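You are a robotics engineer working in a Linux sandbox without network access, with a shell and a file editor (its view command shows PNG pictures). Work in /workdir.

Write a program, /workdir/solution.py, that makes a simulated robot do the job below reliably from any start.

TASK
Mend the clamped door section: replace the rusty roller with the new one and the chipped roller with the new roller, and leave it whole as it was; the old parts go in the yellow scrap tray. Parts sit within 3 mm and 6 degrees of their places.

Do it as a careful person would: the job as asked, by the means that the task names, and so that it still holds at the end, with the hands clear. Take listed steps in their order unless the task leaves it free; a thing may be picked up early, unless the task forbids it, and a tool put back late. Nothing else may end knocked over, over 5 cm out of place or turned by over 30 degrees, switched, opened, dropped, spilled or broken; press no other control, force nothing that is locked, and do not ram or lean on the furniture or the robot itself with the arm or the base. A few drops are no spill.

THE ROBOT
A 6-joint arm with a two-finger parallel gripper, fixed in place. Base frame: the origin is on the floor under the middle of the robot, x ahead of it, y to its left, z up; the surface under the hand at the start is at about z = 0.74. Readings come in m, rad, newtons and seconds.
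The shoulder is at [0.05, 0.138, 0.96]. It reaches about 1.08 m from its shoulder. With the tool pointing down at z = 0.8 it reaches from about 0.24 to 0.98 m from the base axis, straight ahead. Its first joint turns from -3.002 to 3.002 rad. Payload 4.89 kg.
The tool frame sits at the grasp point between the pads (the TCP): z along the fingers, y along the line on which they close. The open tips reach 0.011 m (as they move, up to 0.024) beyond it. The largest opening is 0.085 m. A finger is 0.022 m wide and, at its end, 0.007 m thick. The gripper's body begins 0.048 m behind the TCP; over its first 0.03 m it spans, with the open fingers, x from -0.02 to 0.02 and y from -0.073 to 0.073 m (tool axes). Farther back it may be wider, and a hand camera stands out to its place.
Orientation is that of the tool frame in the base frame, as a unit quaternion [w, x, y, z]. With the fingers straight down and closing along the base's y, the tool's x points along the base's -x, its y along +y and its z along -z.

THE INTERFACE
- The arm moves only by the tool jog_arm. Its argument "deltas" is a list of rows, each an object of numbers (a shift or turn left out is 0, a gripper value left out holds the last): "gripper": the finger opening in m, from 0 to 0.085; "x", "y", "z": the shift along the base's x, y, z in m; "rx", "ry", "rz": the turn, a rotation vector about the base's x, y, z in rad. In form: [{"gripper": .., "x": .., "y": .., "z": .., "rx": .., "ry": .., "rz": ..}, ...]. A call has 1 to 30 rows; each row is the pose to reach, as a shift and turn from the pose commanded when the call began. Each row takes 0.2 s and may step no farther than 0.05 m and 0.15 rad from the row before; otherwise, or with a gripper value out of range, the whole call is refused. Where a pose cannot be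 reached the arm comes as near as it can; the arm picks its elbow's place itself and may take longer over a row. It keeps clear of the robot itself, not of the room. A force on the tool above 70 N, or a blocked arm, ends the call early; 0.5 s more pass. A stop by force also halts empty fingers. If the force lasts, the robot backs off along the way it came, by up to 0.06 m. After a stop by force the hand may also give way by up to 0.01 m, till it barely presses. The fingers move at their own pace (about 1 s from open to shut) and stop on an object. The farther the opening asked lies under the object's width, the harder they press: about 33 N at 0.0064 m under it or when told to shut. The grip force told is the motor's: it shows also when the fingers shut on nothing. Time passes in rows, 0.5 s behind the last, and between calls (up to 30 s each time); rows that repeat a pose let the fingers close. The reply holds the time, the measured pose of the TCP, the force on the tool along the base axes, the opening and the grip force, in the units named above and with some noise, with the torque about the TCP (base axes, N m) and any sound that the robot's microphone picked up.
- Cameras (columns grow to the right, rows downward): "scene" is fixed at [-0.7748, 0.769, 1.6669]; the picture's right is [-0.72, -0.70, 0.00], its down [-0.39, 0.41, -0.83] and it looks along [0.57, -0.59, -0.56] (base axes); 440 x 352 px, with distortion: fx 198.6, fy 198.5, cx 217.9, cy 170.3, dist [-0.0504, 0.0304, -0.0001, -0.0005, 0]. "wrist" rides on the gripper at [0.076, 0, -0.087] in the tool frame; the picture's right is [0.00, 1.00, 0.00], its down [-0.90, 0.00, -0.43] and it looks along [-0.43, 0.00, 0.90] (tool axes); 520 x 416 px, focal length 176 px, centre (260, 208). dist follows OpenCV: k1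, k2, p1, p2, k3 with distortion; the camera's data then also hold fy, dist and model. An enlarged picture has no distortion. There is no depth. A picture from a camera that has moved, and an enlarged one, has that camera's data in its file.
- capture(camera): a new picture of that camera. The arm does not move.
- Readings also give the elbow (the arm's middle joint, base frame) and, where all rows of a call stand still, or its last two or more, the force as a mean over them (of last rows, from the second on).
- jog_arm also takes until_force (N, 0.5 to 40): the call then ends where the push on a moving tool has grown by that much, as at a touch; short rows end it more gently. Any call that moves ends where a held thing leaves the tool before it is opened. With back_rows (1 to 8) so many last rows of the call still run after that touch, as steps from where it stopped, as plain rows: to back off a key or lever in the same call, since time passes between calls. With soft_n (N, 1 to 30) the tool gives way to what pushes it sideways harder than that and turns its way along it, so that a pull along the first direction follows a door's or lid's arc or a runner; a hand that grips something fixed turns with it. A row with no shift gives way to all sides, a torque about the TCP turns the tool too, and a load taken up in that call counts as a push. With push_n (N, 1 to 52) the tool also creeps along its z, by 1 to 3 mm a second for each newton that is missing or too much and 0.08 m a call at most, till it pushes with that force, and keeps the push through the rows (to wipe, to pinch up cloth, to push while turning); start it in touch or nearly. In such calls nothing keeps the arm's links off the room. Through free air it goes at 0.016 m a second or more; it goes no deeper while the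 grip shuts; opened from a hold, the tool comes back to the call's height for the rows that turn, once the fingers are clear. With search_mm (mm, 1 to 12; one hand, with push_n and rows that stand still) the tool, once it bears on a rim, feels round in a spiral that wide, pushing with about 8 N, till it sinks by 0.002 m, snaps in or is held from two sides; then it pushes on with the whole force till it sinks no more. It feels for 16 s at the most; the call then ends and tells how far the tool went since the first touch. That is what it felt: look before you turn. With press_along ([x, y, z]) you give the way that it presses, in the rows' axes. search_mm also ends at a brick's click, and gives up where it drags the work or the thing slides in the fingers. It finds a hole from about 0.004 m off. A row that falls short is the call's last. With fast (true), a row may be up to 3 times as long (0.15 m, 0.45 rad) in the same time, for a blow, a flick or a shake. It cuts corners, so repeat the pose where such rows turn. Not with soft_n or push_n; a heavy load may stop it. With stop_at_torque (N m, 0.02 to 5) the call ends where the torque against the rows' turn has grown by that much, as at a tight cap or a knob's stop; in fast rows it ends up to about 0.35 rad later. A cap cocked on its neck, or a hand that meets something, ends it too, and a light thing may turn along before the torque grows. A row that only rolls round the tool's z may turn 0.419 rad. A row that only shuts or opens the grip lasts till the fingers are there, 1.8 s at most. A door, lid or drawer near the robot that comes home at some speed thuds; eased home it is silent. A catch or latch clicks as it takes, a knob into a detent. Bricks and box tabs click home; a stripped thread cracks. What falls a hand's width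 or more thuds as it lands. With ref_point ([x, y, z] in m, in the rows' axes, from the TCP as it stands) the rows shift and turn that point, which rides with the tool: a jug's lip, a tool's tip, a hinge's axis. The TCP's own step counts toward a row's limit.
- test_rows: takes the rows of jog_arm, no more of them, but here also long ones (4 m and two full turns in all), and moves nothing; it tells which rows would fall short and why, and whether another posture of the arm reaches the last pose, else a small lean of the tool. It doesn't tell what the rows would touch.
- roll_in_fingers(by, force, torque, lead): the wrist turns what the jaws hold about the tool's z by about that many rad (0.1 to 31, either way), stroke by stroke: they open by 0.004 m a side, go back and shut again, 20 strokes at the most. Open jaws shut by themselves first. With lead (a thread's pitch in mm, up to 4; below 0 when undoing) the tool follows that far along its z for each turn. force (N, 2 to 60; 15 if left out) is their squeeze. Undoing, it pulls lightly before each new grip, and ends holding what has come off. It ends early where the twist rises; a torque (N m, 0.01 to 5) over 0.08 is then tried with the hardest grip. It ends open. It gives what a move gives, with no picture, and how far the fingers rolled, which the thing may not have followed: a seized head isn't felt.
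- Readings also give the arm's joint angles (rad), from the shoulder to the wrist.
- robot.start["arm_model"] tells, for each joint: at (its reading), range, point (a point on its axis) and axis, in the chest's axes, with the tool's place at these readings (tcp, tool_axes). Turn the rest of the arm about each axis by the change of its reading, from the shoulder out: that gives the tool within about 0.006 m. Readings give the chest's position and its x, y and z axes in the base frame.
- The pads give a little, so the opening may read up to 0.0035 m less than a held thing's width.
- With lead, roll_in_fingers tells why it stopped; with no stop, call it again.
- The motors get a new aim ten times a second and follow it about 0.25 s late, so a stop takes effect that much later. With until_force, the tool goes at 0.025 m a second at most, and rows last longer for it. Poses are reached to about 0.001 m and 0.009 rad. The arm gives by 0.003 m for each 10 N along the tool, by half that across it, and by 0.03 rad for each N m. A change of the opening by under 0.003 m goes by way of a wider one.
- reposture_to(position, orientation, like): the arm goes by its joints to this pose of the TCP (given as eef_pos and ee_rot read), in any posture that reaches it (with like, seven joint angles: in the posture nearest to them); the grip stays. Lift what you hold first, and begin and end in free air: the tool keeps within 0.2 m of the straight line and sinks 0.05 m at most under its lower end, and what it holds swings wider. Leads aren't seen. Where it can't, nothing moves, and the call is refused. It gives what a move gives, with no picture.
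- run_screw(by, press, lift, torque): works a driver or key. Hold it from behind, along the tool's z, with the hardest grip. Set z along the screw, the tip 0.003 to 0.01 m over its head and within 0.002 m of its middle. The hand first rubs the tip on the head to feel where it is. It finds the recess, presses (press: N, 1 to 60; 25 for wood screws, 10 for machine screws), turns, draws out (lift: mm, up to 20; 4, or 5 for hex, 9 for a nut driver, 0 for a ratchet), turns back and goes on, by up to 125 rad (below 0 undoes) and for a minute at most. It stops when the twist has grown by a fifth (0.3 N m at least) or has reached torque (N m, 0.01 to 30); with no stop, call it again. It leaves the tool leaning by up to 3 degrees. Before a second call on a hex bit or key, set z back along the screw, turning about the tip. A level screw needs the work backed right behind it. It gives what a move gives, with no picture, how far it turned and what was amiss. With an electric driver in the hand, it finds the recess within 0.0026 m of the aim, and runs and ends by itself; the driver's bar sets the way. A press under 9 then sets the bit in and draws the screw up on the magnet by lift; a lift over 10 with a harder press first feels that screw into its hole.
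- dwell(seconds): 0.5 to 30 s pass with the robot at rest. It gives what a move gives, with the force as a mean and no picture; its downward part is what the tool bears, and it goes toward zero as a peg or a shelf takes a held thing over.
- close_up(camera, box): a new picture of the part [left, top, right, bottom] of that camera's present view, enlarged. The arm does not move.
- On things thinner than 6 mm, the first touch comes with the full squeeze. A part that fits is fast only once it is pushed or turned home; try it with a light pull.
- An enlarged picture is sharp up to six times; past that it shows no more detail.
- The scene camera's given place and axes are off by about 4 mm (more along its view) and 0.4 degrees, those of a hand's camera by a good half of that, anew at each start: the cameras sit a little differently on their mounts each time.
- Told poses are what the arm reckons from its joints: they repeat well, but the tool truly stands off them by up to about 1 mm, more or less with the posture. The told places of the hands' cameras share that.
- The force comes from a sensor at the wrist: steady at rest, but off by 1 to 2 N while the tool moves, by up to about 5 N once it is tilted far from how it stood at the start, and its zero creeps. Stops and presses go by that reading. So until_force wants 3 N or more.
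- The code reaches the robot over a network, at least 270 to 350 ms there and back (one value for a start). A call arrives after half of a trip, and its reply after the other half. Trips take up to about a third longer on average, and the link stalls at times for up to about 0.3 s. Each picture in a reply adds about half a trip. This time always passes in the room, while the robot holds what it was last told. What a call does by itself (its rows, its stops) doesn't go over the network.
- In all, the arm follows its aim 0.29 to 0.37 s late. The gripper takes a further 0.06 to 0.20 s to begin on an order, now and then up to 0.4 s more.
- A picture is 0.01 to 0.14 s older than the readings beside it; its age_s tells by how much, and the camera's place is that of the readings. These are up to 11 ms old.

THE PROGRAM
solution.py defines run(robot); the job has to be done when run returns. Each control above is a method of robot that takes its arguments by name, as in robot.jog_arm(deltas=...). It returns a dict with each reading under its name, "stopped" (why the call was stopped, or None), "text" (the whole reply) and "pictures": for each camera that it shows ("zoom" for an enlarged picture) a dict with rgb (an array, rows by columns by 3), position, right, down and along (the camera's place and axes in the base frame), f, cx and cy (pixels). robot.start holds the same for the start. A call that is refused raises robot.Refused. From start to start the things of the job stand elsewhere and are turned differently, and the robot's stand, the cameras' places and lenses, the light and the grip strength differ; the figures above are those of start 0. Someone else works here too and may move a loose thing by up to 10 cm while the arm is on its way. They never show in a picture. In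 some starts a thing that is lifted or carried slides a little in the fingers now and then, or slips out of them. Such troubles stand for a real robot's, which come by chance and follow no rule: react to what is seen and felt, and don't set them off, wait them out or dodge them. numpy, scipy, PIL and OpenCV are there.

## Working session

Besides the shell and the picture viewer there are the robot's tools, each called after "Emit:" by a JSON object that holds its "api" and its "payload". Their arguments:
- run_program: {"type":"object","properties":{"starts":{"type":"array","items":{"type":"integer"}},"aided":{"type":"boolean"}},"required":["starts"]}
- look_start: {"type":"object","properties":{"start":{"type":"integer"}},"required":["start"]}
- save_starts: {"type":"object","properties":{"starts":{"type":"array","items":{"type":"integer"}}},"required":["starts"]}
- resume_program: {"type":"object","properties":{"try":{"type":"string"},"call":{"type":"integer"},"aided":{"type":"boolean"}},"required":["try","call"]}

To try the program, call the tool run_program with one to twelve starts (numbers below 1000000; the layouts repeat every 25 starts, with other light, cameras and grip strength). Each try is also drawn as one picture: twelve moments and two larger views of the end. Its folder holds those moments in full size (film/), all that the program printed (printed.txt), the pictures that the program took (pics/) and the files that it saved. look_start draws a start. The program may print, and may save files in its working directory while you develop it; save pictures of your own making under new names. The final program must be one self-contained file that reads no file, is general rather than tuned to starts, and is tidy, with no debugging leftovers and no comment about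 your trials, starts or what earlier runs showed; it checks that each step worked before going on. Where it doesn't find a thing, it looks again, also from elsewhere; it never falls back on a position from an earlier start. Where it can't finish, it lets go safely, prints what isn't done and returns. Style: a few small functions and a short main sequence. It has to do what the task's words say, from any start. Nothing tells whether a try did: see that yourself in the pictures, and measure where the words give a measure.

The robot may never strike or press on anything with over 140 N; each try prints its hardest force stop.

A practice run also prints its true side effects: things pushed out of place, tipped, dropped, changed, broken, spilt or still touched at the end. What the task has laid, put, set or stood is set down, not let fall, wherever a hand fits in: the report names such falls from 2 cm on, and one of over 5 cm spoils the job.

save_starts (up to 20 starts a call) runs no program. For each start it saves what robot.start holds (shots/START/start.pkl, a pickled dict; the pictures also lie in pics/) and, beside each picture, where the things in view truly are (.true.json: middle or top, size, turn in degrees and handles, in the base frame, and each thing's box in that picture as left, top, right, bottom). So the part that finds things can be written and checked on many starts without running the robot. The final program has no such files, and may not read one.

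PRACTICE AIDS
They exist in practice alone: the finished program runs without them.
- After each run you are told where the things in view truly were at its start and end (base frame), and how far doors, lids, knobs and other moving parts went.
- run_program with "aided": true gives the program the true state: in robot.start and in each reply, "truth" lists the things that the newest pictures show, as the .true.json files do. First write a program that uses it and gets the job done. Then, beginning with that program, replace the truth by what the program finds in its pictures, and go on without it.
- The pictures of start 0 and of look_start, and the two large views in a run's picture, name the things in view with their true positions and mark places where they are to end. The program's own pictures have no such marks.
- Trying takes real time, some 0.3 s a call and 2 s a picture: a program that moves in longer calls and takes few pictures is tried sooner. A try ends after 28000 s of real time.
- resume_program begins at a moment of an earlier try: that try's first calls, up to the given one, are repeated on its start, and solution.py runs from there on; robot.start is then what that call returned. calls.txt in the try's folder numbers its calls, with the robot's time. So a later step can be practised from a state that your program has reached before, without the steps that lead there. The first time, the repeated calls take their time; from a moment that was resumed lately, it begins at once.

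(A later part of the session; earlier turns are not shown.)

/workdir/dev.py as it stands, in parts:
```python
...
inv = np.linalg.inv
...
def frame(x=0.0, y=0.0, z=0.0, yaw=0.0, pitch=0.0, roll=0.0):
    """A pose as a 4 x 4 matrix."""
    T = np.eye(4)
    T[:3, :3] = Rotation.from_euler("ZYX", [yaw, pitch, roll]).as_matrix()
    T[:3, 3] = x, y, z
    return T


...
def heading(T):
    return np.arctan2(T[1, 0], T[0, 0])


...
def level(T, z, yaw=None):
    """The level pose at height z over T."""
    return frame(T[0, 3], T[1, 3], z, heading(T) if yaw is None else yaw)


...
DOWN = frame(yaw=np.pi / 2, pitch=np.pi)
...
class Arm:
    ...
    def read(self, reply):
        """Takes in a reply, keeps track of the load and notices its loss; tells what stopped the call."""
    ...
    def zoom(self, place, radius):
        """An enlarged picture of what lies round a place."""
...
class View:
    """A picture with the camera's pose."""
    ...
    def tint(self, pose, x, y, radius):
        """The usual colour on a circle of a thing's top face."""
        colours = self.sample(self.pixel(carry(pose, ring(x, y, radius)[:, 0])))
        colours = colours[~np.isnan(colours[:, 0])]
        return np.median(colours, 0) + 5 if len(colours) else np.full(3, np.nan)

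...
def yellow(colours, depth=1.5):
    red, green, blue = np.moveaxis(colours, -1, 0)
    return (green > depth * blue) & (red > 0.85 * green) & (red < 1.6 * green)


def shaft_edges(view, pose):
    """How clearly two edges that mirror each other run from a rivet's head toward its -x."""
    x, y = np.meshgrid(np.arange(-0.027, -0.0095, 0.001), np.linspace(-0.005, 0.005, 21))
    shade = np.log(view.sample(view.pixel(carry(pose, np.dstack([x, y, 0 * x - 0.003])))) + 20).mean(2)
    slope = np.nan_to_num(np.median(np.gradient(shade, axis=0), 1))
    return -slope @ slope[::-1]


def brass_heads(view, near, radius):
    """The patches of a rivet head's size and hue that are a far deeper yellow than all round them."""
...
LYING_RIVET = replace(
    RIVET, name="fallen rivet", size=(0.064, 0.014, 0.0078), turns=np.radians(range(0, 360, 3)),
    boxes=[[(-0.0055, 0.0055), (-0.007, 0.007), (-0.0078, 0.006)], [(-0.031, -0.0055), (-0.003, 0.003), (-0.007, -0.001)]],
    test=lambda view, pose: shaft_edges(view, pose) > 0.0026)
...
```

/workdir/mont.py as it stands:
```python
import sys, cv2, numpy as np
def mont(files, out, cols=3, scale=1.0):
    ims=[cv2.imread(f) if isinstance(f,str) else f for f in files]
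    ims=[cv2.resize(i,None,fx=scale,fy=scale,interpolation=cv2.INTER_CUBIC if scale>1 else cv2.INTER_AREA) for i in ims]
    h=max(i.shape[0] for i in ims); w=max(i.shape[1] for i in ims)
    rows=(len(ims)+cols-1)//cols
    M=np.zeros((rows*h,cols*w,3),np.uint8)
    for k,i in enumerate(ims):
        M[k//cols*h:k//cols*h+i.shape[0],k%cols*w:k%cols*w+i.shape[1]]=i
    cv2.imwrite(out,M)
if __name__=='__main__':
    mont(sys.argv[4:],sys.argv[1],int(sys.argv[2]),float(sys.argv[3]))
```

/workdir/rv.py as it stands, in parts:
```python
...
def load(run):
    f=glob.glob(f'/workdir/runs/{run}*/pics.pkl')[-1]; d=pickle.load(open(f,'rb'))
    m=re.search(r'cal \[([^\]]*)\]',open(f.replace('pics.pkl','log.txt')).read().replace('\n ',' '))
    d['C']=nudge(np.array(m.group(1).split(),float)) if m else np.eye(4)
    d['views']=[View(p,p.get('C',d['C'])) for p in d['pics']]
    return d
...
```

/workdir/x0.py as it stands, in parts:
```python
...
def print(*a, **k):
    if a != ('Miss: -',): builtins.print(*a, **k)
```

```bash
cd /workdir && python3 - <<'EOF'
import glob,re,numpy as np
rows=[]
for f in sorted(glob.glob('runs/*/log.txt')):
    L=open(f).read().splitlines()
    for i,l in enumerate(L):
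        m=re.match(r'  #\d+ t\d+ jog (\d+) until_force=6 \((\S+) (\S+) (\S+) y.*F\((\S+) (\S+) (\S+)\) w(\S+) (.*)',l)
        if m and abs(abs(float(m[2]))-0.165)<0.004 and float(m[3])>-0.045 and abs(float(m[8])-0.052)<0.003:
            rows.append((f.split('/')[1],int(m[1]),*map(float,m.groups()[1:7]),m[9][:18], 'push_n' in L[i+1], L[i+1][:110] if 'push_n' in L[i+1] else ''))
print(len(rows))
ys=np.array([r[3] for r in rows if r[8]])
print(np.histogram(ys*1000,bins=np.arange(-42,-29,0.5)))
for r in rows:
    if r[8] and r[3]<-0.0345: print(r)
EOF
```

```text
138
(array([ 0,  0,  0,  0,  0,  0,  0,  0,  0,  0,  0,  0,  0,  0,  1, 10, 49,
       50, 27,  1,  0,  0,  0,  0,  0]), array([-42. , -41.5, -41. , -40.5, -40. , -39.5, -39. , -38.5, -38. ,
       -37.5, -37. , -36.5, -36. , -35.5, -35. , -34.5, -34. , -33.5,
       -33. , -32.5, -32. , -31.5, -31. , -30.5, -30. , -29.5]))
('019_start132', 19, -0.1652, -0.0348, 0.792, -0.1, -0.9, -0.7, 'stopped in row 19:', False, '')
```

```bash
cd /workdir && python3 -c "
import cv2,numpy as np
ims=[cv2.imread(f'runs/065_start251/pics/{k}_zoom.png')[::-1,::-1] for k in (141,144,146)]
cv2.imwrite('v/m.png',np.hstack(ims))"
```

```text
(no output)
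```

View /workdir/v/m.png

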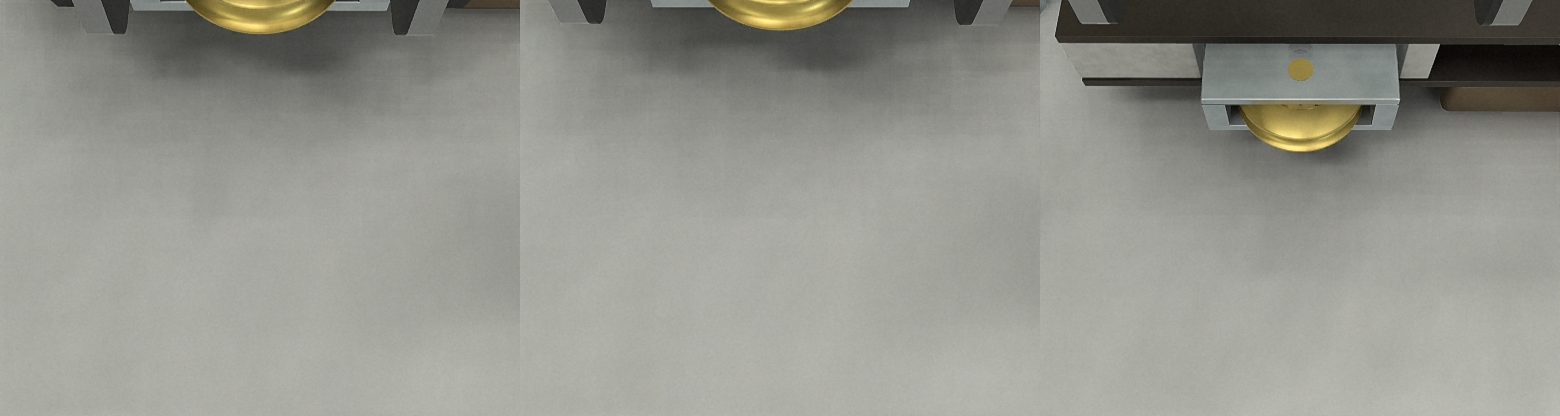

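```bash
cd /workdir && for s in 252 254; do echo == $s; cat runs/063_start$s/printed.txt; done; grep -l "did not snap" runs/0[4-6]*/printed.txt | while read f; do echo $f $(grep -c "rivet did not snap" $f) $(grep -c "slipped" $f) $(grep -c "Not done" $f); done
```

```text
== 252
Miss: the rivet slipped out of the fingers
Miss: the rivet slipped out of the fingers
Miss: the rivet did not snap home
Miss: the rivet slipped out of the fingers
Miss: the rivet is not in the fingers
The door section is mended.
== 254
Miss: the new roller slipped out of the fingers
Miss: the new roller is not where it was
Miss: the rivet slipped out of the fingers
Miss: the rivet slipped out of the fingers
Miss: the rivet did not snap home
Miss: the rivet did not snap home
Miss: the rivet did not snap home
Miss: the rivet did not snap home
Miss: the rivet slipped out of the fingers
Miss: the rivet did not go into its hole
Miss: the rivet did not snap home
Miss: the rivet did not snap home
Miss: the rivet slipped out of the fingers
The door section is mended.
runs/063_start251/printed.txt 7 0 1
runs/063_start252/printed.txt 1 3 0
runs/063_start254/printed.txt 6 5 0
```

```bash
cd /workdir && python3 - <<'EOF'
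import glob,re
for f in sorted(glob.glob('runs/*/log.txt')):
    L=open(f).read().splitlines()
    for i,l in enumerate(L):
        if l.startswith('! refit_rivet') and 'snap home' in l and int(f.split('/')[1][:3])>=30:
            print(f,i)
            for k in L[max(0,i-5):i]: print('   ',k[:200])
EOF
```

```text
(no output)
```

```bash
cd /workdir && diff final055.py final063.py | cut -c1-170; for s in 252 254; do python3 - <<EOF
L=[l.split() for l in open('runs/063_start$s/calls.txt')]
print($s,len(L))
for i in range(4,len(L)-3):
    k=[l[3][0] for l in L[i-4:i+3]]
    if k[0]=='c' and k[4]=='c' and 'c' not in k[1:4]+k[5:] and 4.5<float(L[i+1][1])-float(L[i][1])<7 and float(L[i+2][1])-float(L[i+1][1])<2.6: print([' '.join(l[:2]) for l in L[i:i+4]])
EOF
done
```

```text
427a428,434
> def roller_marks(view, pose):
>     """The colour of a roller's face, whether its rivet hole shows dark, and how brassy its axle is against the face."""
>     face, axle = view.tint(pose, 0, 0, 0.02), view.tint(pose, 0, -0.0135, 0.0015)
>     hole = min(view.tint(pose, 0, 0.0105, radius).sum() for radius in (0.0028, 0.0012))
>     return face, hole < 0.62 * face.sum(), (axle[0] / axle[2]) / (face[0] / face[2])
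> 
> 
429,432c436,438
<     """Bare metal, with a dark rivet hole and a brass axle."""
<     face, hole, axle = view.tint(pose, 0, 0, 0.02), view.tint(pose, 0, 0.0105, 0.0028), view.tint(pose, 0, -0.0135, 0.0015)
<     warmth = (axle[0] / axle[2]) / (face[0] / face[2])
<     return face.max() < 1.4 * face.min() and hole.sum() < 0.62 * face.sum() and 1.5 < warmth < 3
---
>     """Bare metal with a brass axle."""
>     face, holed, brass = roller_marks(view, pose)
>     return holed and face.max() < 1.4 * face.min() and 1.35 < brass < 3
436,437c442,445
<     face, hole = view.tint(pose, 0, 0, 0.02), view.tint(pose, 0, 0.0105, 0.0028)
<     return hole.sum() < 0.8 * face.sum() and (face[0] > 1.4 * face[2]) == rusty and not is_new_roller(view, pose)
---
>     """Far duller than the bench, with no brass."""
>     face, holed, brass = roller_marks(view, pose)
>     dull = 0.28 < face.sum() / np.percentile(view.rgb.sum(2), 70) < 0.6
>     return holed and dull and brass < 1.2 and (face[0] > 1.4 * face[2]) == rusty
570c578
< def solids(site, but=None):
---
> def solids(site, *but):
572c580
<     things = [part for part in site.things if part.pose is not None and not part.upset and part is not but]
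---
>     things = [part for part in site.things if part.pose is not None and not part.upset and part not in but]
577c585
<     """The height of what lies under a part's middle."""
---
>     """The height of what stands under a part's middle, the low strip aside."""
579c587
<     for pose, (xs, ys, zs) in solids(site, part):
---
>     for pose, (xs, ys, zs) in solids(site, part, site.strip):
1021a1030,1044
> def against_strip(site, pose):
>     x, y, _ = carry(inv(site.strip.pose), pose[:3, 3])
>     return abs(x) < 0.23 and -0.03 < y < 0.055
> 
> 
> def sweep_off_strip(arm, site, pose):
>     """Pushes what lies on or against the parked strip toward the door, the fingertips passing just over the strip."""
>     x, y, _ = carry(inv(site.strip.pose), pose[:3, 3])
>     start, end = (level(site.strip.pose @ frame(x, y), BENCH + STRIP.size[2] + 0.002 + fingertip(0.016)) @ DOWN
>                   for y in (min(y, 0) - 0.06, 0.05))
>     travel(arm, frame(z=0.03) @ start, gripper=0.016)
>     if not arm.feel(start, 4):
>         arm.feel(end, 10, 0.005)
> 
> 
1023a1047,1049
>     def leans(view, pose):
>         return against_strip(site, pose) and roller.test(view, pose)
> 
1024a1051,1052
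>         may_lean = roller.upset and handling < 2
>         leaning = replace(roller, share=0.6, free=range(6), test=leans)
1026c1054
<         found = locate(arm, site, roller, *[stray] * roller.upset)
---
>         found = locate(arm, site, roller, *[leaning] * may_lean, *[stray] * roller.upset)
1028a1057,1060
>         if may_lean and against_strip(site, found.pose):
>             sweep_off_strip(arm, site, found.pose)
>             roller.pose = level(arm.pose, BENCH)
>             continue
1157c1189
<         return end.scrap > 0.05 + sum(other.scrap for other in site.ends if other is not end)
---
>         return end.scrap > 0.02 + 1.2 * sum(other.scrap for other in site.ends if other is not end)
252 386
['110 248.1', '111 253.8', '112 255.1', '113 257.1']
['350 776.0', '351 782.0', '352 784.0', '353 785.6']
254 589
['193 402.3', '194 407.9', '195 409.2', '196 411.2']
['365 772.7', '366 778.2', '367 780.0', '368 781.8']
```

```bash
cd /workdir && cat > solution.py <<'EOF'
import numpy as np
def show(tag, r):
    t = r.get("text", "").replace("\n", " | ")
    print(tag, t[:150], t[-70:])
    for t in r.get("truth") or []:
        if t["name"] == "new roller": print("   ", t["centre"], t["yaw"], t["tilt"])
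def run(robot):
    show("start", robot.start)
    r = robot.close_up(camera="wrist", box=[190, 210, 330, 322]); show("pic", r)
EOF
```

```text
(no output)
```

Emit:
{"api": "resume_program", "payload": {"try": "063_start254", "call": 366, "aided": true}}

```text
start 254: the program ran to its end; ended at 779 s after 1 calls; force stops 0; side effects: wr roller is still touched; picture: runs/066_start254/film.png
truly, at the start (base frame, m): new roller middle [0.307, 0.488, 0.749], turned 160.0 degrees; new roller middle [0.582, 0.343, 0.749], turned 106.0 degrees; cover strip middle [0.604, 0.506, 0.799], turned -45.0 degrees; chipped roller middle [0.714, 0.382, 0.777], turned -45.0 degrees; yellow scrap tray top [0.802, 0.268, 0.744], turned -50.0 degrees; yellow scrap tray middle [0.802, 0.268, 0.755], turned -50.0 degrees; new roller wheel middle [0.595, 0.347, 0.749], turned to 0.0 degrees (shut 0.0, open 360.0); chipped roller wheel middle [0.704, 0.372, 0.777], turned to 0.0 degrees (shut 0.0, open 360.0)
truly, at the end (base frame, m): new roller middle [0.714, 0.382, 0.778], turned -44.0 degrees; cover strip middle [0.47, 0.287, 0.747], turned -45.0 degrees; rusty roller middle [0.828, 0.289, 0.753], turned -50.0 degrees; chipped roller middle [0.779, 0.249, 0.753], turned -50.0 degrees; yellow scrap tray top [0.802, 0.268, 0.744], turned -50.0 degrees; new roller wheel middle [0.705, 0.372, 0.778], turned to 20.5 degrees (shut 0.0, open 360.0); chipped roller wheel middle [0.769, 0.24, 0.753], turned to -0.0 degrees (shut 0.0, open 360.0); yellow scrap tray middle [0.802, 0.268, 0.755], turned -50.0 degrees; rusty roller wheel middle [0.817, 0.28, 0.753], turned to 0.0 degrees (shut 0.0, open 360.0); leaflet middle [0.795, 0.746, 0.875],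 turned -39.0 degrees
truly, parts that move: new roller wheel turns from 0 (shut) to 360 (open) degrees: 0 at the start, 0 to 20.5 on the way, 20.5 at the end; chipped roller wheel turns from 0 (shut) to 360 (open) degrees: 0 at the start, 0 to 0 on the way, -0 at the end; rusty roller wheel turns from 0 (shut) to 360 (open) degrees: 0 at the start, 0 to 0 on the way, 0 at the end
start clock: 778.2 | eef_pos: [0.6984, 0.3648, 0.7927] | ee_rot: [0.0, -0.383, 0.924, 0.0] | force: [-1.0, -1.3, -1.3] | torque: [0.03, -0.07, -0.03] | grip ommanded pose now lies on the row's line, as far along as the tool got
    [0.48, 0.615, 0.777] -45.0 0
    [0.714, 0.382, 0.778] -45.0 0
pic 3.71 times; it has an f, cx and cy of its own 3.71 times; it has an f, cx and cy of its own
    [0.48, 0.615, 0.777] -45.0 0
    [0.714, 0.382, 0.778] -45.0 0
```

```bash
cd /workdir && uptime; ps aux --sort=-%cpu | head -5 | cut -c1-160; python3 - <<'EOF'
L=[l.split() for l in open('runs/063_start254/calls.txt')]
print(' '.join(f"{L[i][0]}:{L[i][3][0]}{float(L[i][1])-float(L[i-1][1]):.1f}" for i in range(365,589)))
EOF
ls runs/063_start254/pics/*zoom.png | tail -42 | xargs -n1 basename | tr '\n' ' '; ls runs/063_start254/film
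```

```text
 14:51:51 up 20:07,  0 users,  load average: 0.00, 0.00, 0.00
USER       PID %CPU %MEM    VSZ   RSS TTY      STAT START   TIME COMMAND
root         1  0.4  0.3  66564 14316 ?        S<Ll Dec23   5:39 /process_api --firecracker-init --addr 0.0.0.0:2024 --max-ws-buffer-size 32768 --block-local-co
root      5433  0.3  0.0      0     0 ?        I    Dec23   3:29 [kdamond.0]
root        15  0.0  0.0      0     0 ?        I    Dec23   0:15 [rcu_preempt]
366:j5.5 367:j1.8 368:j1.8 369:j3.5 370:c0.3 371:j1.5 372:j1.4 373:j5.5 374:j2.1 375:j2.8 376:j2.1 377:j5.4 378:j1.6 379:j2.5 380:j1.4 381:j5.3 382:j1.8 383:j2.6 384:j5.4 385:j1.6 386:j2.0 387:j1.5 388:j5.2 389:j2.1 390:j1.5 391:j1.4 392:j1.4 393:j5.2 394:j1.9 395:j2.7 396:j2.4 397:j5.3 398:j1.6 399:j2.6 400:j1.3 401:j5.4 402:j1.8 403:j2.6 404:j5.4 405:j1.5 406:j2.0 407:j1.6 408:j5.0 409:j2.0 410:j1.5 411:j1.4 412:j1.4 413:j5.3 414:j2.0 415:j2.8 416:j2.2 417:j5.4 418:j1.6 419:j2.6 420:j1.3 421:j5.4 422:j1.7 423:j2.6 424:j5.4 425:j1.6 426:j2.0 427:j1.6 428:j4.7 429:j2.0 430:j1.5 431:j1.4 432:j1.4 433:j5.2 434:j2.0 435:j2.7 436:j2.2 437:j5.4 438:j1.6 439:j2.5 440:j1.4 441:j5.4 442:j1.2 443:j1.8 444:j2.6 445:j3.2 446:j2.0 447:j1.3 448:j2.7 449:c0.3 450:j3.7 451:c0.4 452:j1.5 453:j2.7 454:c0.4 455:j1.7 456:c0.3 457:j3.4 458:j1.3 459:j5.4 460:j1.9 461:j2.2 462:j1.5 463:j4.8 464:j1.9 465:j1.8 466:j2.4 467:j16.7 468:j1.7 469:j1.4 470:j1.4 471:j1.8 472:j3.8 473:j2.0 474:j1.7 475:j2.4 476:c0.3 477:j1.5 478:j1.4 479:j5.3 480:j2.2 481:j2.7 482:j2.2 483:j5.3 484:j1.6 485:j2.7 486:j1.5 487:j5.4 488:j1.1 489:j1.8 490:j2.6 491:j5.3 492:j1.6 493:j1.9 494:j1.6 495:j4.9 496:j2.0 497:j1.6 498:j1.3 499:j1.4 500:j5.3 501:j2.2 502:j2.8 503:j2.2 504:j5.4 505:j1.6 506:j2.6 507:j1.4 508:j5.3 509:j1.8 510:j2.6 511:j3.3 512:j1.9 513:j1.4 514:j2.6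 515:c0.3 516:j3.7 517:c0.4 518:j1.5 519:j2.8 520:c0.4 521:j1.9 522:c0.4 523:j3.0 524:c0.3 525:j2.3 526:j1.6 527:j1.4 528:j5.2 529:j2.2 530:j1.6 531:j2.3 532:j2.0 533:j1.7 534:j4.2 535:j1.4 536:j1.9 537:j4.8 538:j2.0 539:j1.4 540:j1.6 541:j1.3 542:j3.8 543:c0.3 544:j4.4 545:j1.5 546:j5.3 547:j2.0 548:j2.2 549:j1.4 550:j5.4 551:j1.9 552:j1.8 553:j4.1 554:j2.0 555:j1.5 556:j2.4 557:j1.4 558:j5.4 559:j2.2 560:j2.8 561:j2.2 562:j5.4 563:j1.6 564:j2.5 565:j1.4 566:j5.4 567:j1.2 568:j2.4 569:j1.8 570:j2.5 571:c0.4 572:j3.5 573:c0.3 574:j5.1 575:j1.4 576:j5.4 577:j2.2 578:j2.5 579:j2.0 580:j3.8 581:j1.4 582:j3.7 583:j2.0 584:j1.5 585:j3.9 586:c0.3 587:j3.3 588:c0.3 589:j2.3
287_zoom.png 289_zoom.png 308_zoom.png 319_zoom.png 329_zoom.png 331_zoom.png 333_zoom.png 336_zoom.png 338_zoom.png 340_zoom.png 342_zoom.png 344_zoom.png 345_zoom.png 347_zoom.png 350_zoom.png 354_zoom.png 375_zoom.png 376_zoom.png 378_zoom.png 382_zoom.png 400_zoom.png 401_zoom.png 403_zoom.png 406_zoom.png 410_zoom.png 414_zoom.png 420_zoom.png 503_zoom.png 505_zoom.png 508_zoom.png 510_zoom.png 531_zoom.png 572_zoom.png 574_zoom.png 577_zoom.png 579_zoom.png 581_zoom.png 601_zoom.png 630_zoom.png 632_zoom.png 646_zoom.png 648_zoom.png 00_0s.png
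01_47s.png
02_99s.png
03_148s.png
04_215s.png
05_331s.png
06_459s.png
07_705s.png
08_827s.png
09_970s.png
10_1197s.png
11_1345s.png
```

```bash
cd /workdir && python3 - <<'EOF'
import glob,re,collections
C=collections.Counter(); ex={}
for f in sorted(glob.glob('runs/*/log.txt')):
    n=int(f.split('/')[1][:3])
    if n<30: continue
    L=open(f).read().splitlines()
    for i,l in enumerate(L):
        m=re.match(r' *#\d+ t\d+ jog (\d+) until_force=20 \((\S+) (\S+) (\S+) y.*F\((\S+) (\S+) (\S+)\) w(\S+) (.*)',l)
        if m:
            key=(n>=63,m[1],m[9][:17],'snap' in l, round(float(m[4]),3))
            C[key]+=1; ex[key]=l.strip()[:230]
for k in sorted(C): print(k,C[k])
print(*list(ex.values())[:4],sep='\n')
EOF
grep -h "until_force=20" runs/064_start251/log.txt
```

```text
(False, '1', ' ', False, 0.816) 2
(False, '1', ' ', False, 0.817) 4
(False, '1', ' ', False, 0.819) 11
(False, '22', ' heard: snap ', True, 0.816) 2
(False, '22', ' heard: snap ', True, 0.817) 8
(False, '22', ' heard: snap ', True, 0.818) 1
(False, '22', ' heard: snap ', True, 0.819) 19
(False, '22', 'stopped in row 13', False, 0.845) 1
(False, '22', 'stopped in row 22', True, 0.818) 1
(False, '22', 'stopped in row 22', True, 0.819) 1
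(True, '1', ' ', False, 0.818) 1
(True, '1', ' ', False, 0.819) 1
(True, '22', ' heard: snap ', True, 0.818) 1
(True, '22', ' heard: snap ', True, 0.819) 1
#275 t643 jog 22 until_force=20 (0.1648 0.0011 0.8186 y0.0) lean0 F(-0.5 -1.6 16.3) w0.0135  heard: snap
#276 t644 jog 1 until_force=20 (0.1648 0.0011 0.8186 y-0.1) lean0 F(-1.1 -1.5 16.5) w0.0135
#132 t280 jog 22 until_force=20 (-0.1647 0.0004 0.8163 y0.0) lean0 F(0.1 -1.6 11.9) w0.0140  heard: snap
#133 t281 jog 1 until_force=20 (-0.1647 0.0004 0.8162 y0.0) lean0 F(0.2 -1.5 12.1) w0.0140
    #159 t342 jog 22 until_force=20 (-0.1651 -0.0001 0.8181 y0.2) lean0 F(0.6 -4.7 16.2) w0.0139  heard: snap 
    #160 t343 jog 1 until_force=20 (-0.1651 -0.0001 0.8181 y0.1) lean0 F(0.6 -4.7 16.1) w0.0139  
    #338 t748 jog 22 until_force=20 (0.1649 -0.0001 0.8186 y-0.0) lean0 F(-0.9 -4.5 15.9) w0.0139  heard: snap 
    #339 t749 jog 1 until_force=20 (0.1649 -0.0001 0.8186 y-0.0) lean0 F(-1.3 -4.7 16.0) w0.0139  
```

```bash
cd /workdir && cat > solution.py <<'EOF'
import numpy as np
def show(tag, r):
    t = r.get("text", "").replace("\n", " | ")
    print(tag, t[:175], '...', t[t.find('chest axes') + 65:][:260])
    for t in r.get("truth") or []:
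        if t["name"] in ("new roller", "push rivet") and t["centre"][0] > 0.6: print("   ", t["name"], t["centre"], t["yaw"], t["tilt"])
def run(robot):
    show("start", robot.start)
    r = robot.close_up(camera="wrist", box=[190, 210, 330, 322]); show("pic", r)
    r = robot.jog_arm(deltas=[{}] * 3, push_n=20, search_mm=5, press_along=[0, 0, -1]); show("search", r)
    r = robot.close_up(camera="wrist", box=[190, 210, 330, 322]); show("pic", r)
EOF
```

```text
(no output)
```

Emit:
{"api": "resume_program", "payload": {"try": "063_start254", "call": 381, "aided": true}}

```text
start 254: the program ran to its end; ended at 836 s after 3 calls; force stops 0; side effects: wr rivet is still touched; picture: runs/067_start254/film.png
truly, at the start (base frame, m): new roller middle [0.307, 0.488, 0.749], turned 160.0 degrees; new roller middle [0.582, 0.343, 0.749], turned 106.0 degrees; cover strip middle [0.604, 0.506, 0.799], turned -45.0 degrees; chipped roller middle [0.714, 0.382, 0.777], turned -45.0 degrees; yellow scrap tray top [0.802, 0.268, 0.744], turned -50.0 degrees; yellow scrap tray middle [0.802, 0.268, 0.755], turned -50.0 degrees; new roller wheel middle [0.595, 0.347, 0.749], turned to 0.0 degrees (shut 0.0, open 360.0); chipped roller wheel middle [0.704, 0.372, 0.777], turned to 0.0 degrees (shut 0.0, open 360.0)
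truly, at the end (base frame, m): new roller middle [0.714, 0.382, 0.777], turned -45.0 degrees; push rivet middle [0.724, 0.386, 0.799], turned 135.0 degrees; cover strip middle [0.47, 0.287, 0.747], turned -45.0 degrees; rusty roller middle [0.828, 0.289, 0.753], turned -50.0 degrees; chipped roller middle [0.779, 0.249, 0.753], turned -50.0 degrees; yellow scrap tray top [0.802, 0.268, 0.744], turned -50.0 degrees; new roller wheel middle [0.705, 0.372, 0.777], turned to 20.6 degrees (shut 0.0, open 360.0); rusty roller wheel middle [0.817, 0.28, 0.753], turned to 0.0 degrees (shut 0.0, open 360.0); yellow scrap tray middle [0.802, 0.268, 0.755], turned -50.0 degrees; chipped roller wheel middle [0.769, 0.24, 0.753], turned to -0.0 degrees (shut 0.0, open 360.0); leaflet middle [0.795, 0.746, 0.875], turned -39.0 degrees; seal box middle [1.145, 0.467, 0.782], turned -49.0 degrees
truly, parts that move: new roller wheel turns from 0 (shut) to 360 (open) degrees: 0 at the start, 0 to 20.6 on the way, 20.6 at the end; chipped roller wheel turns from 0 (shut) to 360 (open) degrees: 0 at the start, 0 to 0 on the way, -0 at the end; rusty roller wheel turns from 0 (shut) to 360 (open) degrees: 0 at the start, 0 to 0 on the way, 0 at the end
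start clock: 817.2 | eef_pos: [0.723, 0.39, 0.8168] | ee_rot: [0.005, -0.381, 0.925, 0.001] | force: [-2.7, 0.5, 11.6] | torque: [0.13, -0.09, 0.02] | gripper_width: 0.0137 | finger ... .0001, 1.0]]
    new roller [0.714, 0.382, 0.777] -45.0 0
pic 3.71 times; it has an f, cx and cy of its own ... 
    new roller [0.714, 0.382, 0.777] -45.0 0
    push rivet [0.718, 0.385, 0.799] 135.0 89
search clock: 834.9 | eef_pos: [0.7288, 0.3916, 0.8166] | ee_rot: [0.004, -0.381, 0.925, 0.003] | force: [-2.6, 3.5, 6.9] | mean force: [-0.79, -0.49, 7.69] | torque: [0.16, -0.03, 0 ... 1.0]]
    new roller [0.714, 0.382, 0.777] -45.0 0
    push rivet [0.723, 0.387, 0.799] 135.0 90
pic 3.71 times; it has an f, cx and cy of its own ... 
    new roller [0.714, 0.382, 0.777] -45.0 0
    push rivet [0.723, 0.387, 0.799] 135.0 90
```

```bash
cd /workdir; cat runs/067_start254/printed.txt
```

```text
start clock: 817.2 | eef_pos: [0.723, 0.39, 0.8168] | ee_rot: [0.005, -0.381, 0.925, 0.001] | force: [-2.7, 0.5, 11.6] | torque: [0.13, -0.09, 0.02] | gripper_width: 0.0137 | finger ... .0001, 1.0]]
    new roller [0.714, 0.382, 0.777] -45.0 0
pic 3.71 times; it has an f, cx and cy of its own ... 
    new roller [0.714, 0.382, 0.777] -45.0 0
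    push rivet [0.718, 0.385, 0.799] 135.0 89
search clock: 834.9 | eef_pos: [0.7288, 0.3916, 0.8166] | ee_rot: [0.004, -0.381, 0.925, 0.003] | force: [-2.6, 3.5, 6.9] | mean force: [-0.79, -0.49, 7.69] | torque: [0.16, -0.03, 0 ... 1.0]]
    new roller [0.714, 0.382, 0.777] -45.0 0
    push rivet [0.723, 0.387, 0.799] 135.0 90
pic 3.71 times; it has an f, cx and cy of its own ... 
    new roller [0.714, 0.382, 0.777] -45.0 0
    push rivet [0.723, 0.387, 0.799] 135.0 90
```

```bash
cd /workdir && ls runs/067_start254/pics runs/067_start254/film; python3 -c "
import cv2,numpy as np,glob
fs=sorted(glob.glob('runs/067_start254/pics/*zoom.png'))+['runs/063_start254/pics/%d_zoom.png'%k for k in (289,308,319,420,503,531)]
from mont import mont
mont([cv2.imread(f)[::-1,::-1].copy() for f in fs],'v/m.png',4,0.75)"
```

```text
runs/067_start254/film:
00_773s.png
01_773s.png
02_773s.png
03_817s.png
04_817s.png
05_817s.png
06_817s.png
07_817s.png
08_817s.png
09_836s.png
10_836s.png
11_836s.png

runs/067_start254/pics:
435_zoom.json
435_zoom.png
437_zoom.json
437_zoom.png
```

View /workdir/v/m.png

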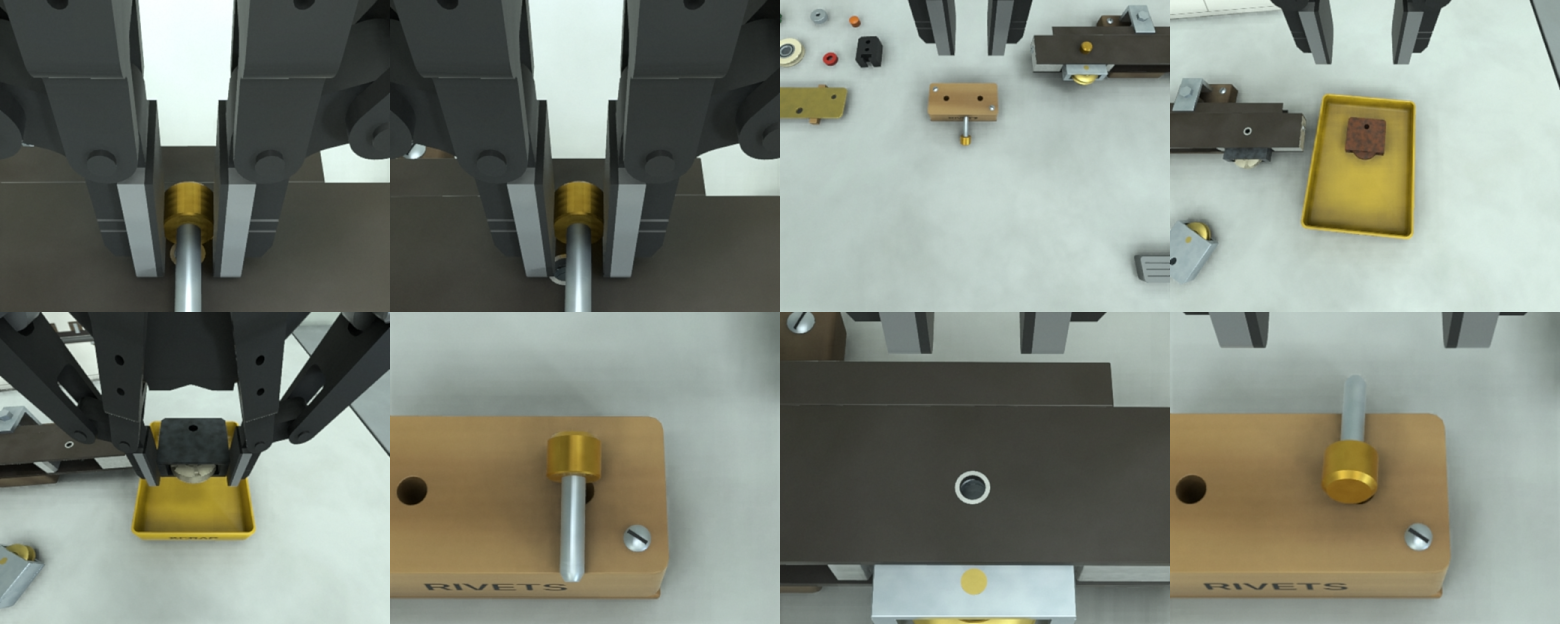

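```bash
cd /workdir && cat > solution.py <<'EOF'
import numpy as np
def show(tag, r):
    t = r.get("text", "").replace("\n", " | ")
    print(tag, t[:125], '...', t[t.find('chest axes') + 65:][:260])
    for t in r.get("truth") or []:
        if t["name"] in ("new roller",) and t["centre"][2] > 0.76: print("   ", t["name"], t["centre"], t["yaw"], t["tilt"])
def run(robot):
    show("start", robot.start)
    r = robot.jog_arm(deltas=[{}] * 3, push_n=8, search_mm=5, press_along=[0.7071, 0.7071, 0]); show("search", r)
    r = robot.close_up(camera="wrist", box=[190, 210, 330, 322]); show("pic", r)
    r = robot.jog_arm(deltas=[{"gripper": 0.066}, {}, {}]); show("open", r)
    r = robot.close_up(camera="wrist", box=[190, 210, 330, 322]); show("pic", r)
EOF
```

```text
(no output)
```

Emit:
{"api": "resume_program", "payload": {"try": "063_start251", "call": 110, "aided": true}}

```text
start 251: the program ran to its end; ended at 270 s after 4 calls; force stops 0; side effects: none; picture: runs/068_start251/film.png
truly, at the start (base frame, m): new roller middle [0.464, 0.772, 0.749], turned 149.0 degrees; new roller middle [0.564, 0.753, 0.749], turned -135.0 degrees; cover strip middle [0.64, 0.541, 0.799], turned -45.0 degrees; rusty roller middle [0.516, 0.65, 0.777], turned -45.0 degrees; chipped roller middle [0.749, 0.417, 0.777], turned -45.0 degrees; yellow scrap tray top [0.944, 0.396, 0.744], turned -50.0 degrees; rusty roller wheel middle [0.506, 0.641, 0.777], turned to 0.0 degrees (shut 0.0, open 360.0); chipped roller wheel middle [0.74, 0.407, 0.777], turned to 0.0 degrees (shut 0.0, open 360.0)
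truly, at the end (base frame, m): new roller middle [0.464, 0.772, 0.749], turned 149.0 degrees; new roller middle [0.516, 0.65, 0.777], turned -44.0 degrees; push rivet middle [0.383, 0.713, 0.763], turned -45.0 degrees; cover strip middle [0.477, 0.378, 0.747], turned -45.0 degrees; new roller wheel middle [0.507, 0.64, 0.777], turned to -21.7 degrees (shut 0.0, open 360.0); end block middle [0.326, 0.885, 0.752], turned -42.0 degrees; leaflet middle [0.817, 0.766, 0.875], turned -51.0 degrees; grease tub middle [0.516, 0.997, 0.775], turned -33.0 degrees; side plate middle [0.192, 0.906, 0.751], turned -45.0 degrees; knurled nut middle [0.308, 0.998, 0.746], turned -45.0 degrees; grooved wheel middle [0.239, 0.974, 0.746], turned -45.0 degrees; shim box middle [0.665, 1.047, 0.762], turned -50.0 degrees
truly, parts that move: rusty roller wheel turns from 0 (shut) to 360 (open) degrees: 0 at the start, 0 to 0 on the way, 0 at the end; chipped roller wheel turns from 0 (shut) to 360 (open) degrees: 0 at the start, 0 to 0 on the way, 0 at the end; new roller wheel turns from 0 (shut) to 360 (open) degrees: -21.7 at the start, -21.7 to -21.7 on the way, -21.7 at the end
start clock: 248.3 | eef_pos: [0.4985, 0.6344, 0.7918] | ee_rot: [-0.004, -0.382, 0.924, -0.002] | force: [0.2, -0.3, -0.2] | torqu ...  stopped in row 22: the force on the tool changed by as much as was asked; the commanded pose now lies on the row's line, as far along as the tool got
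    new roller [0.516, 0.651, 0.778] -45.0 0
search clock: 265.9 | eef_pos: [0.5, 0.6339, 0.7923] | ee_rot: [-0.016, -0.385, 0.923, 0.008] | force: [-16.0, 8.3, -6.4] | mean for ... .0004, 1.0]]
    new roller [0.516, 0.65, 0.778] -45.0 2
pic 3.71 times; it has an f, cx and cy of its own ... 
    new roller [0.516, 0.65, 0.778] -44.0 2
open clock: 269.2 | eef_pos: [0.4998, 0.6339, 0.7923] | ee_rot: [-0.016, -0.386, 0.922, 0.008] | force: [-0.1, 0.4, 0.5] | mean fo ... 
    new roller [0.516, 0.65, 0.777] -44.0 0
pic 3.71 times; it has an f, cx and cy of its own ... 
    new roller [0.516, 0.65, 0.777] -44.0 0
```

```bash
cd /workdir; cat runs/068_start251/printed.txt; cat x0.py; cat mkx.sh; cat e10.py; sed -n 60,90p log.py
```

```text
start clock: 248.3 | eef_pos: [0.4985, 0.6344, 0.7918] | ee_rot: [-0.004, -0.382, 0.924, -0.002] | force: [0.2, -0.3, -0.2] | torqu ...  stopped in row 22: the force on the tool changed by as much as was asked; the commanded pose now lies on the row's line, as far along as the tool got
    new roller [0.516, 0.651, 0.778] -45.0 0
search clock: 265.9 | eef_pos: [0.5, 0.6339, 0.7923] | ee_rot: [-0.016, -0.385, 0.923, 0.008] | force: [-16.0, 8.3, -6.4] | mean for ... .0004, 1.0]]
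    new roller [0.516, 0.65, 0.778] -45.0 2
pic 3.71 times; it has an f, cx and cy of its own ... 
    new roller [0.516, 0.65, 0.778] -44.0 2
open clock: 269.2 | eef_pos: [0.4998, 0.6339, 0.7923] | ee_rot: [-0.016, -0.386, 0.922, 0.008] | force: [-0.1, 0.4, 0.5] | mean fo ... 
    new roller [0.516, 0.65, 0.777] -44.0 0
pic 3.71 times; it has an f, cx and cy of its own ... 
    new roller [0.516, 0.65, 0.777] -44.0 0

def setup(robot):
    arm = Arm(robot)
    ends = [SimpleNamespace(worn=replace(w), new=replace(NEW), rivet=replace(RIVET), scrap=0) for w in (RUSTY, CHIPPED)]
    site = SimpleNamespace(ends=ends, strip=replace(STRIP), tray=replace(TRAY), block=replace(BLOCK), face=None, strays=[])
    site.things = [site.strip, site.tray, site.block] + [part for end in ends for part in (end.worn, end.new, end.rivet)]
    site.attempt = 0
    survey(arm, site)
    _S['site'] = site
    return arm, site

def drop(arm, shift, rows=5, lead=3):
    """Opens the fingers while moving: they are open after about `lead` rows."""
    d = [dict(zip('xyz', map(float, np.array(shift) * (k + 1)))) for k in range(rows)]
    d[max(0, lead - 2)]['gripper'] = min(0.085, arm.width + 0.03)
    part, arm.load = arm.load, None
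    arm.read(arm.robot.jog_arm(deltas=d)); arm.aim = arm.pose
    part.pose = arm.pose @ arm.hold; part.upset = True; arm.losses.append(part.pose)

def state(arm, D, name):
    T = arm.robot.capture(camera='scene')['truth'] + arm.robot.capture(camera='wrist')['truth']
    return sorted({(t['tilt'], tuple(np.round(carry(inv(D), t['centre']), 3).tolist()), round(t['yaw'] - np.degrees(heading(D)))) for t in T if t['name'] == name})


def nearest(arm, site, name, near):
    arm.rise(CLEAR + 0.04); arm.hover(level(near, BENCH, heading(site.door)), 0.3)
    T = [t for t in arm.robot.capture(camera='wrist')['truth'] if t['name'] == name]
    if not T: return None
    t = min(T, key=lambda t: np.linalg.norm(np.array(t['centre'])[:2] - near[:2, 3]) + (name == 'push rivet' and t['tilt'] == 0))
    return (*np.round(1000 * carry(inv(level(site.door, BENCH)), t['centre'])).astype(int).tolist(), 'yaw', round(t['yaw'] - np.degrees(heading(site.door))), 'tilt', t['tilt'])


def after_slip(arm, site, step, *a):
    def f(arm, site):
        if not site.attempt: raise Miss('-')
        step(arm, site, *a)
    return insist(arm, site, f)

import builtins
def print(*a, **k):
    if a != ('Miss: -',): builtins.print(*a, **k)
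#!/bin/bash
cd /workdir
cat base.py vis.py job.py > dev.py
cat dev.py trace.py x0.py $1 log.py | sed 's/attempt in range(10):/attempt in range(5):/' > solution.py
python3 -c "import ast;ast.parse(open('solution.py').read())"

def run(robot):
    arm, site = setup(robot); D = site.door
    rng = np.random.default_rng(int(abs(D[0, 3] * 1e6))); U = rng.uniform
    insist(arm, site, park_strip)
    end = site.ends[0]
    for k in range(7):
        try:
            draw_rivet(arm, end.rivet, find_rivet(arm, site, end))
            x, y = [(rng.choice([-0.165, 0.165]), U(-0.07, -0.02)), (U(-0.2, 0.2), U(-0.09, -0.05)), (U(-0.32, -0.28), U(-0.1, -0.06))][k % 3 if k < 6 else 0]
            u = D[:3, 1] * rng.choice([-0.018, 0.018]) if k % 3 != 1 else D[:3, 0] * rng.choice([-0.018, 0.018])
            goal = frame(*-2.3 * u) @ level(D @ frame(x, y), CLEAR + 0.015) @ DOWN
            travel(arm, goal, CLEAR + 0.015)
            drop(arm, u, 4)
        except Miss as m: print(m)
        robot.dwell(seconds=2)
        note('== drop', k); n = _S['n']
        print(k, 'pic', len(_S['pics']), nearest(arm, site, 'push rivet', level(end.rivet.pose, BENCH) @ frame(y=-0.03)), end=' ')
        if not after_slip(arm, site, park_rivet, end): return
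        print('calls', _S['n'] - n)
    r = _fit(views, outline, pose, reach, free)
    import sys as _sys
    if _sys._getframe(1).f_code.co_name != '<genexpr>': note('< fit', r)
    return r
best_fit = _wrap(best_fit, 'best_fit', True)
_init, _feel = Arm.__init__, Arm.feel
def _init2(self, robot): _S['arm'] = self; _init(self, robot)
def _feel2(self, goal, force, step=0.002):
    if self.load and force != 6 and force != 35 and self.robot.start.get('truth') is not None: self.zoom(self.pose @ frame(z=0.025), 0.04)
    return _feel(self, goal, force, step)
Arm.__init__, Arm.feel = _init2, _feel2
_run = run
def run(robot):
    _S['keys'] = set(robot.start); _S['tcp'] = np.array(robot.start['eef_pos'])
    try: _run(_Proxy(robot))
    except Exception: note(_tb.format_exc()); print('CRASH', _tb.format_exc()[-70:].splitlines()[-1])
    _pk.dump({'pics': _S['pics'], 'D': _S['D']}, open('pics.pkl', 'wb'))
```

```bash
cd /workdir && cat > t70.py <<'EOF'
from dev import *
import glob,re,pickle
from mont import mont
cases=[]
for f in sorted(glob.glob('runs/*/log.txt')):
    if int(f.split('/')[1][:3])<25: continue
    L=open(f).read().splitlines(); ks=[]
    for i,l in enumerate(L):
        if l.strip()=='> find_rivet':
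            d=len(l)-len(l.lstrip())
            for m in L[i+1:i+14]:
                e=len(m)-len(m.lstrip())
                if e<=d or m.strip().startswith('>'): break
                g=re.match(r' *#\d+ pic(\d+)',m)
                if g: ks.append(int(g[1]))
    if not ks: continue
    try: P=pickle.load(open(f[:-7]+'pics.pkl','rb'))
    except Exception as e: continue
    for k in ks:
        p=P['pics'][k]; T=p['T']; hole=level(T@frame(z=0.1),(T@frame(z=0.1))[2,3],heading(T@inv(DOWN)))
        lean=np.arccos(-T[2,2]); hole=T@frame(z=0.1/np.cos(lean)); hole=level(hole,hole[2,3],heading(T@inv(DOWN)))
        tr=[t for t in p['truth'] or [] if t['name']=='push rivet' and np.linalg.norm(np.array(t['centre'])[:2]-hole[:2,3])<0.025]
        cases.append((f.split('/')[1],k,{a:p[a] for a in ('rgb','f','cx','cy','position','right','down','along')},p['C'],hole,[t['tilt'] for t in tr] if p['truth'] else None))
pickle.dump(cases,open('holes.pkl','wb'))
print(len(cases))
for r,k,p,C,hole,tr in cases:
    v=View(p,C); y=yellow(v.tint(hole,0,0,0.004),1.9)
    if y or tr: print(r,k,round(hole[2,3],3),bool(y),tr,[round(max(shaft_edges(v,h@frame(yaw=t)) for t in LYING_RIVET.turns),4) for h in brass_heads(v,hole,0.005)])
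EOF
python3 t70.py
```

```text
187
029_start163 28 0.781 True [0] [np.float32(0.0005), np.float32(0.0005), np.float32(0.0006)]
029_start164 27 0.781 True [0] [np.float32(0.0004), np.float32(0.0003), np.float32(0.0004)]
042_start118 21 0.781 True [0] []
042_start118 30 0.781 True [0] []
042_start118 40 0.781 True [0] []
042_start124 19 0.781 True [0] []
042_start124 28 0.781 True [0] []
042_start124 30 0.781 False [81] []
042_start124 38 0.781 True [0] []
042_start124 45 0.78 True [0] []
042_start124 58 0.781 True [0] []
042_start124 67 0.781 True [0] []
043_start118 18 0.781 True [0] []
043_start119 23 0.781 True [81] [np.float32(0.095), np.float32(0.096), np.float32(0.0859)]
043_start119 33 0.781 True [0] [np.float32(0.001), np.float32(0.0011), np.float32(0.0007)]
043_start119 39 0.781 True [0] []
043_start119 49 0.781 True [0] [np.float32(0.0009), np.float32(0.0007), np.float32(0.0008)]
043_start119 59 0.781 True [0] [np.float32(0.0007), np.float32(0.0007), np.float32(0.0005)]
043_start119 65 0.781 True [0] [np.float32(0.0006), np.float32(0.0004), np.float32(0.0006)]
044_start118 26 0.781 True [0] []
044_start118 35 0.781 False [81] [np.float32(0.0404), np.float32(0.0678), np.float32(0.0602)]
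044_start118 46 0.781 False [81] [np.float32(0.035), np.float32(0.0344), np.float32(0.0332)]
044_start118 61 0.781 True [0] []
044_start118 71 0.781 True [0] []
044_start118 81 0.781 True [0] []
044_start118 91 0.78 True [0] []
044_start118 93 0.803 True [0] [np.float32(0.0003)]
044_start119 15 0.781 True [81] [np.float32(0.0654), np.float32(0.0656), np.float32(0.0516)]
044_start119 25 0.781 True [0] [np.float32(0.0008), np.float32(0.0012), np.float32(0.0007)]
044_start119 35 0.781 True [0] [np.float32(0.0007), np.float32(0.0006), np.float32(0.0007)]
044_start119 51 0.781 True [0] [np.float32(0.0007), np.float32(0.0007), np.float32(0.0007)]
044_start119 60 0.781 True [0] [np.float32(0.0006)]
044_start119 62 0.781 False [0] [np.float32(0.0012), np.float32(0.0014), np.float32(0.0013)]
044_start119 105 0.781 False [0] [np.float32(0.0009), np.float32(0.0009), np.float32(0.0012)]
044_start119 146 0.781 False [0] [np.float32(0.0011), np.float32(0.001), np.float32(0.0014)]
044_start119 187 0.781 False [0] [np.float32(0.0009), np.float32(0.0011), np.float32(0.001)]
052_start136 22 0.781 True [0] [np.float32(0.0005), np.float32(0.0005), np.float32(0.0004)]
052_start136 29 0.782 True [0] [np.float32(0.0006), np.float32(0.0007), np.float32(0.0006)]
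052_start136 31 0.781 False [81] [np.float32(0.1175), np.float32(0.1036), np.float32(0.0831)]
052_start136 39 0.781 True [0] [np.float32(0.0004), np.float32(0.0005), np.float32(0.0004)]
058_start242 47 0.781 True None [np.float32(0.0006), np.float32(0.0005), np.float32(0.0007)]
```

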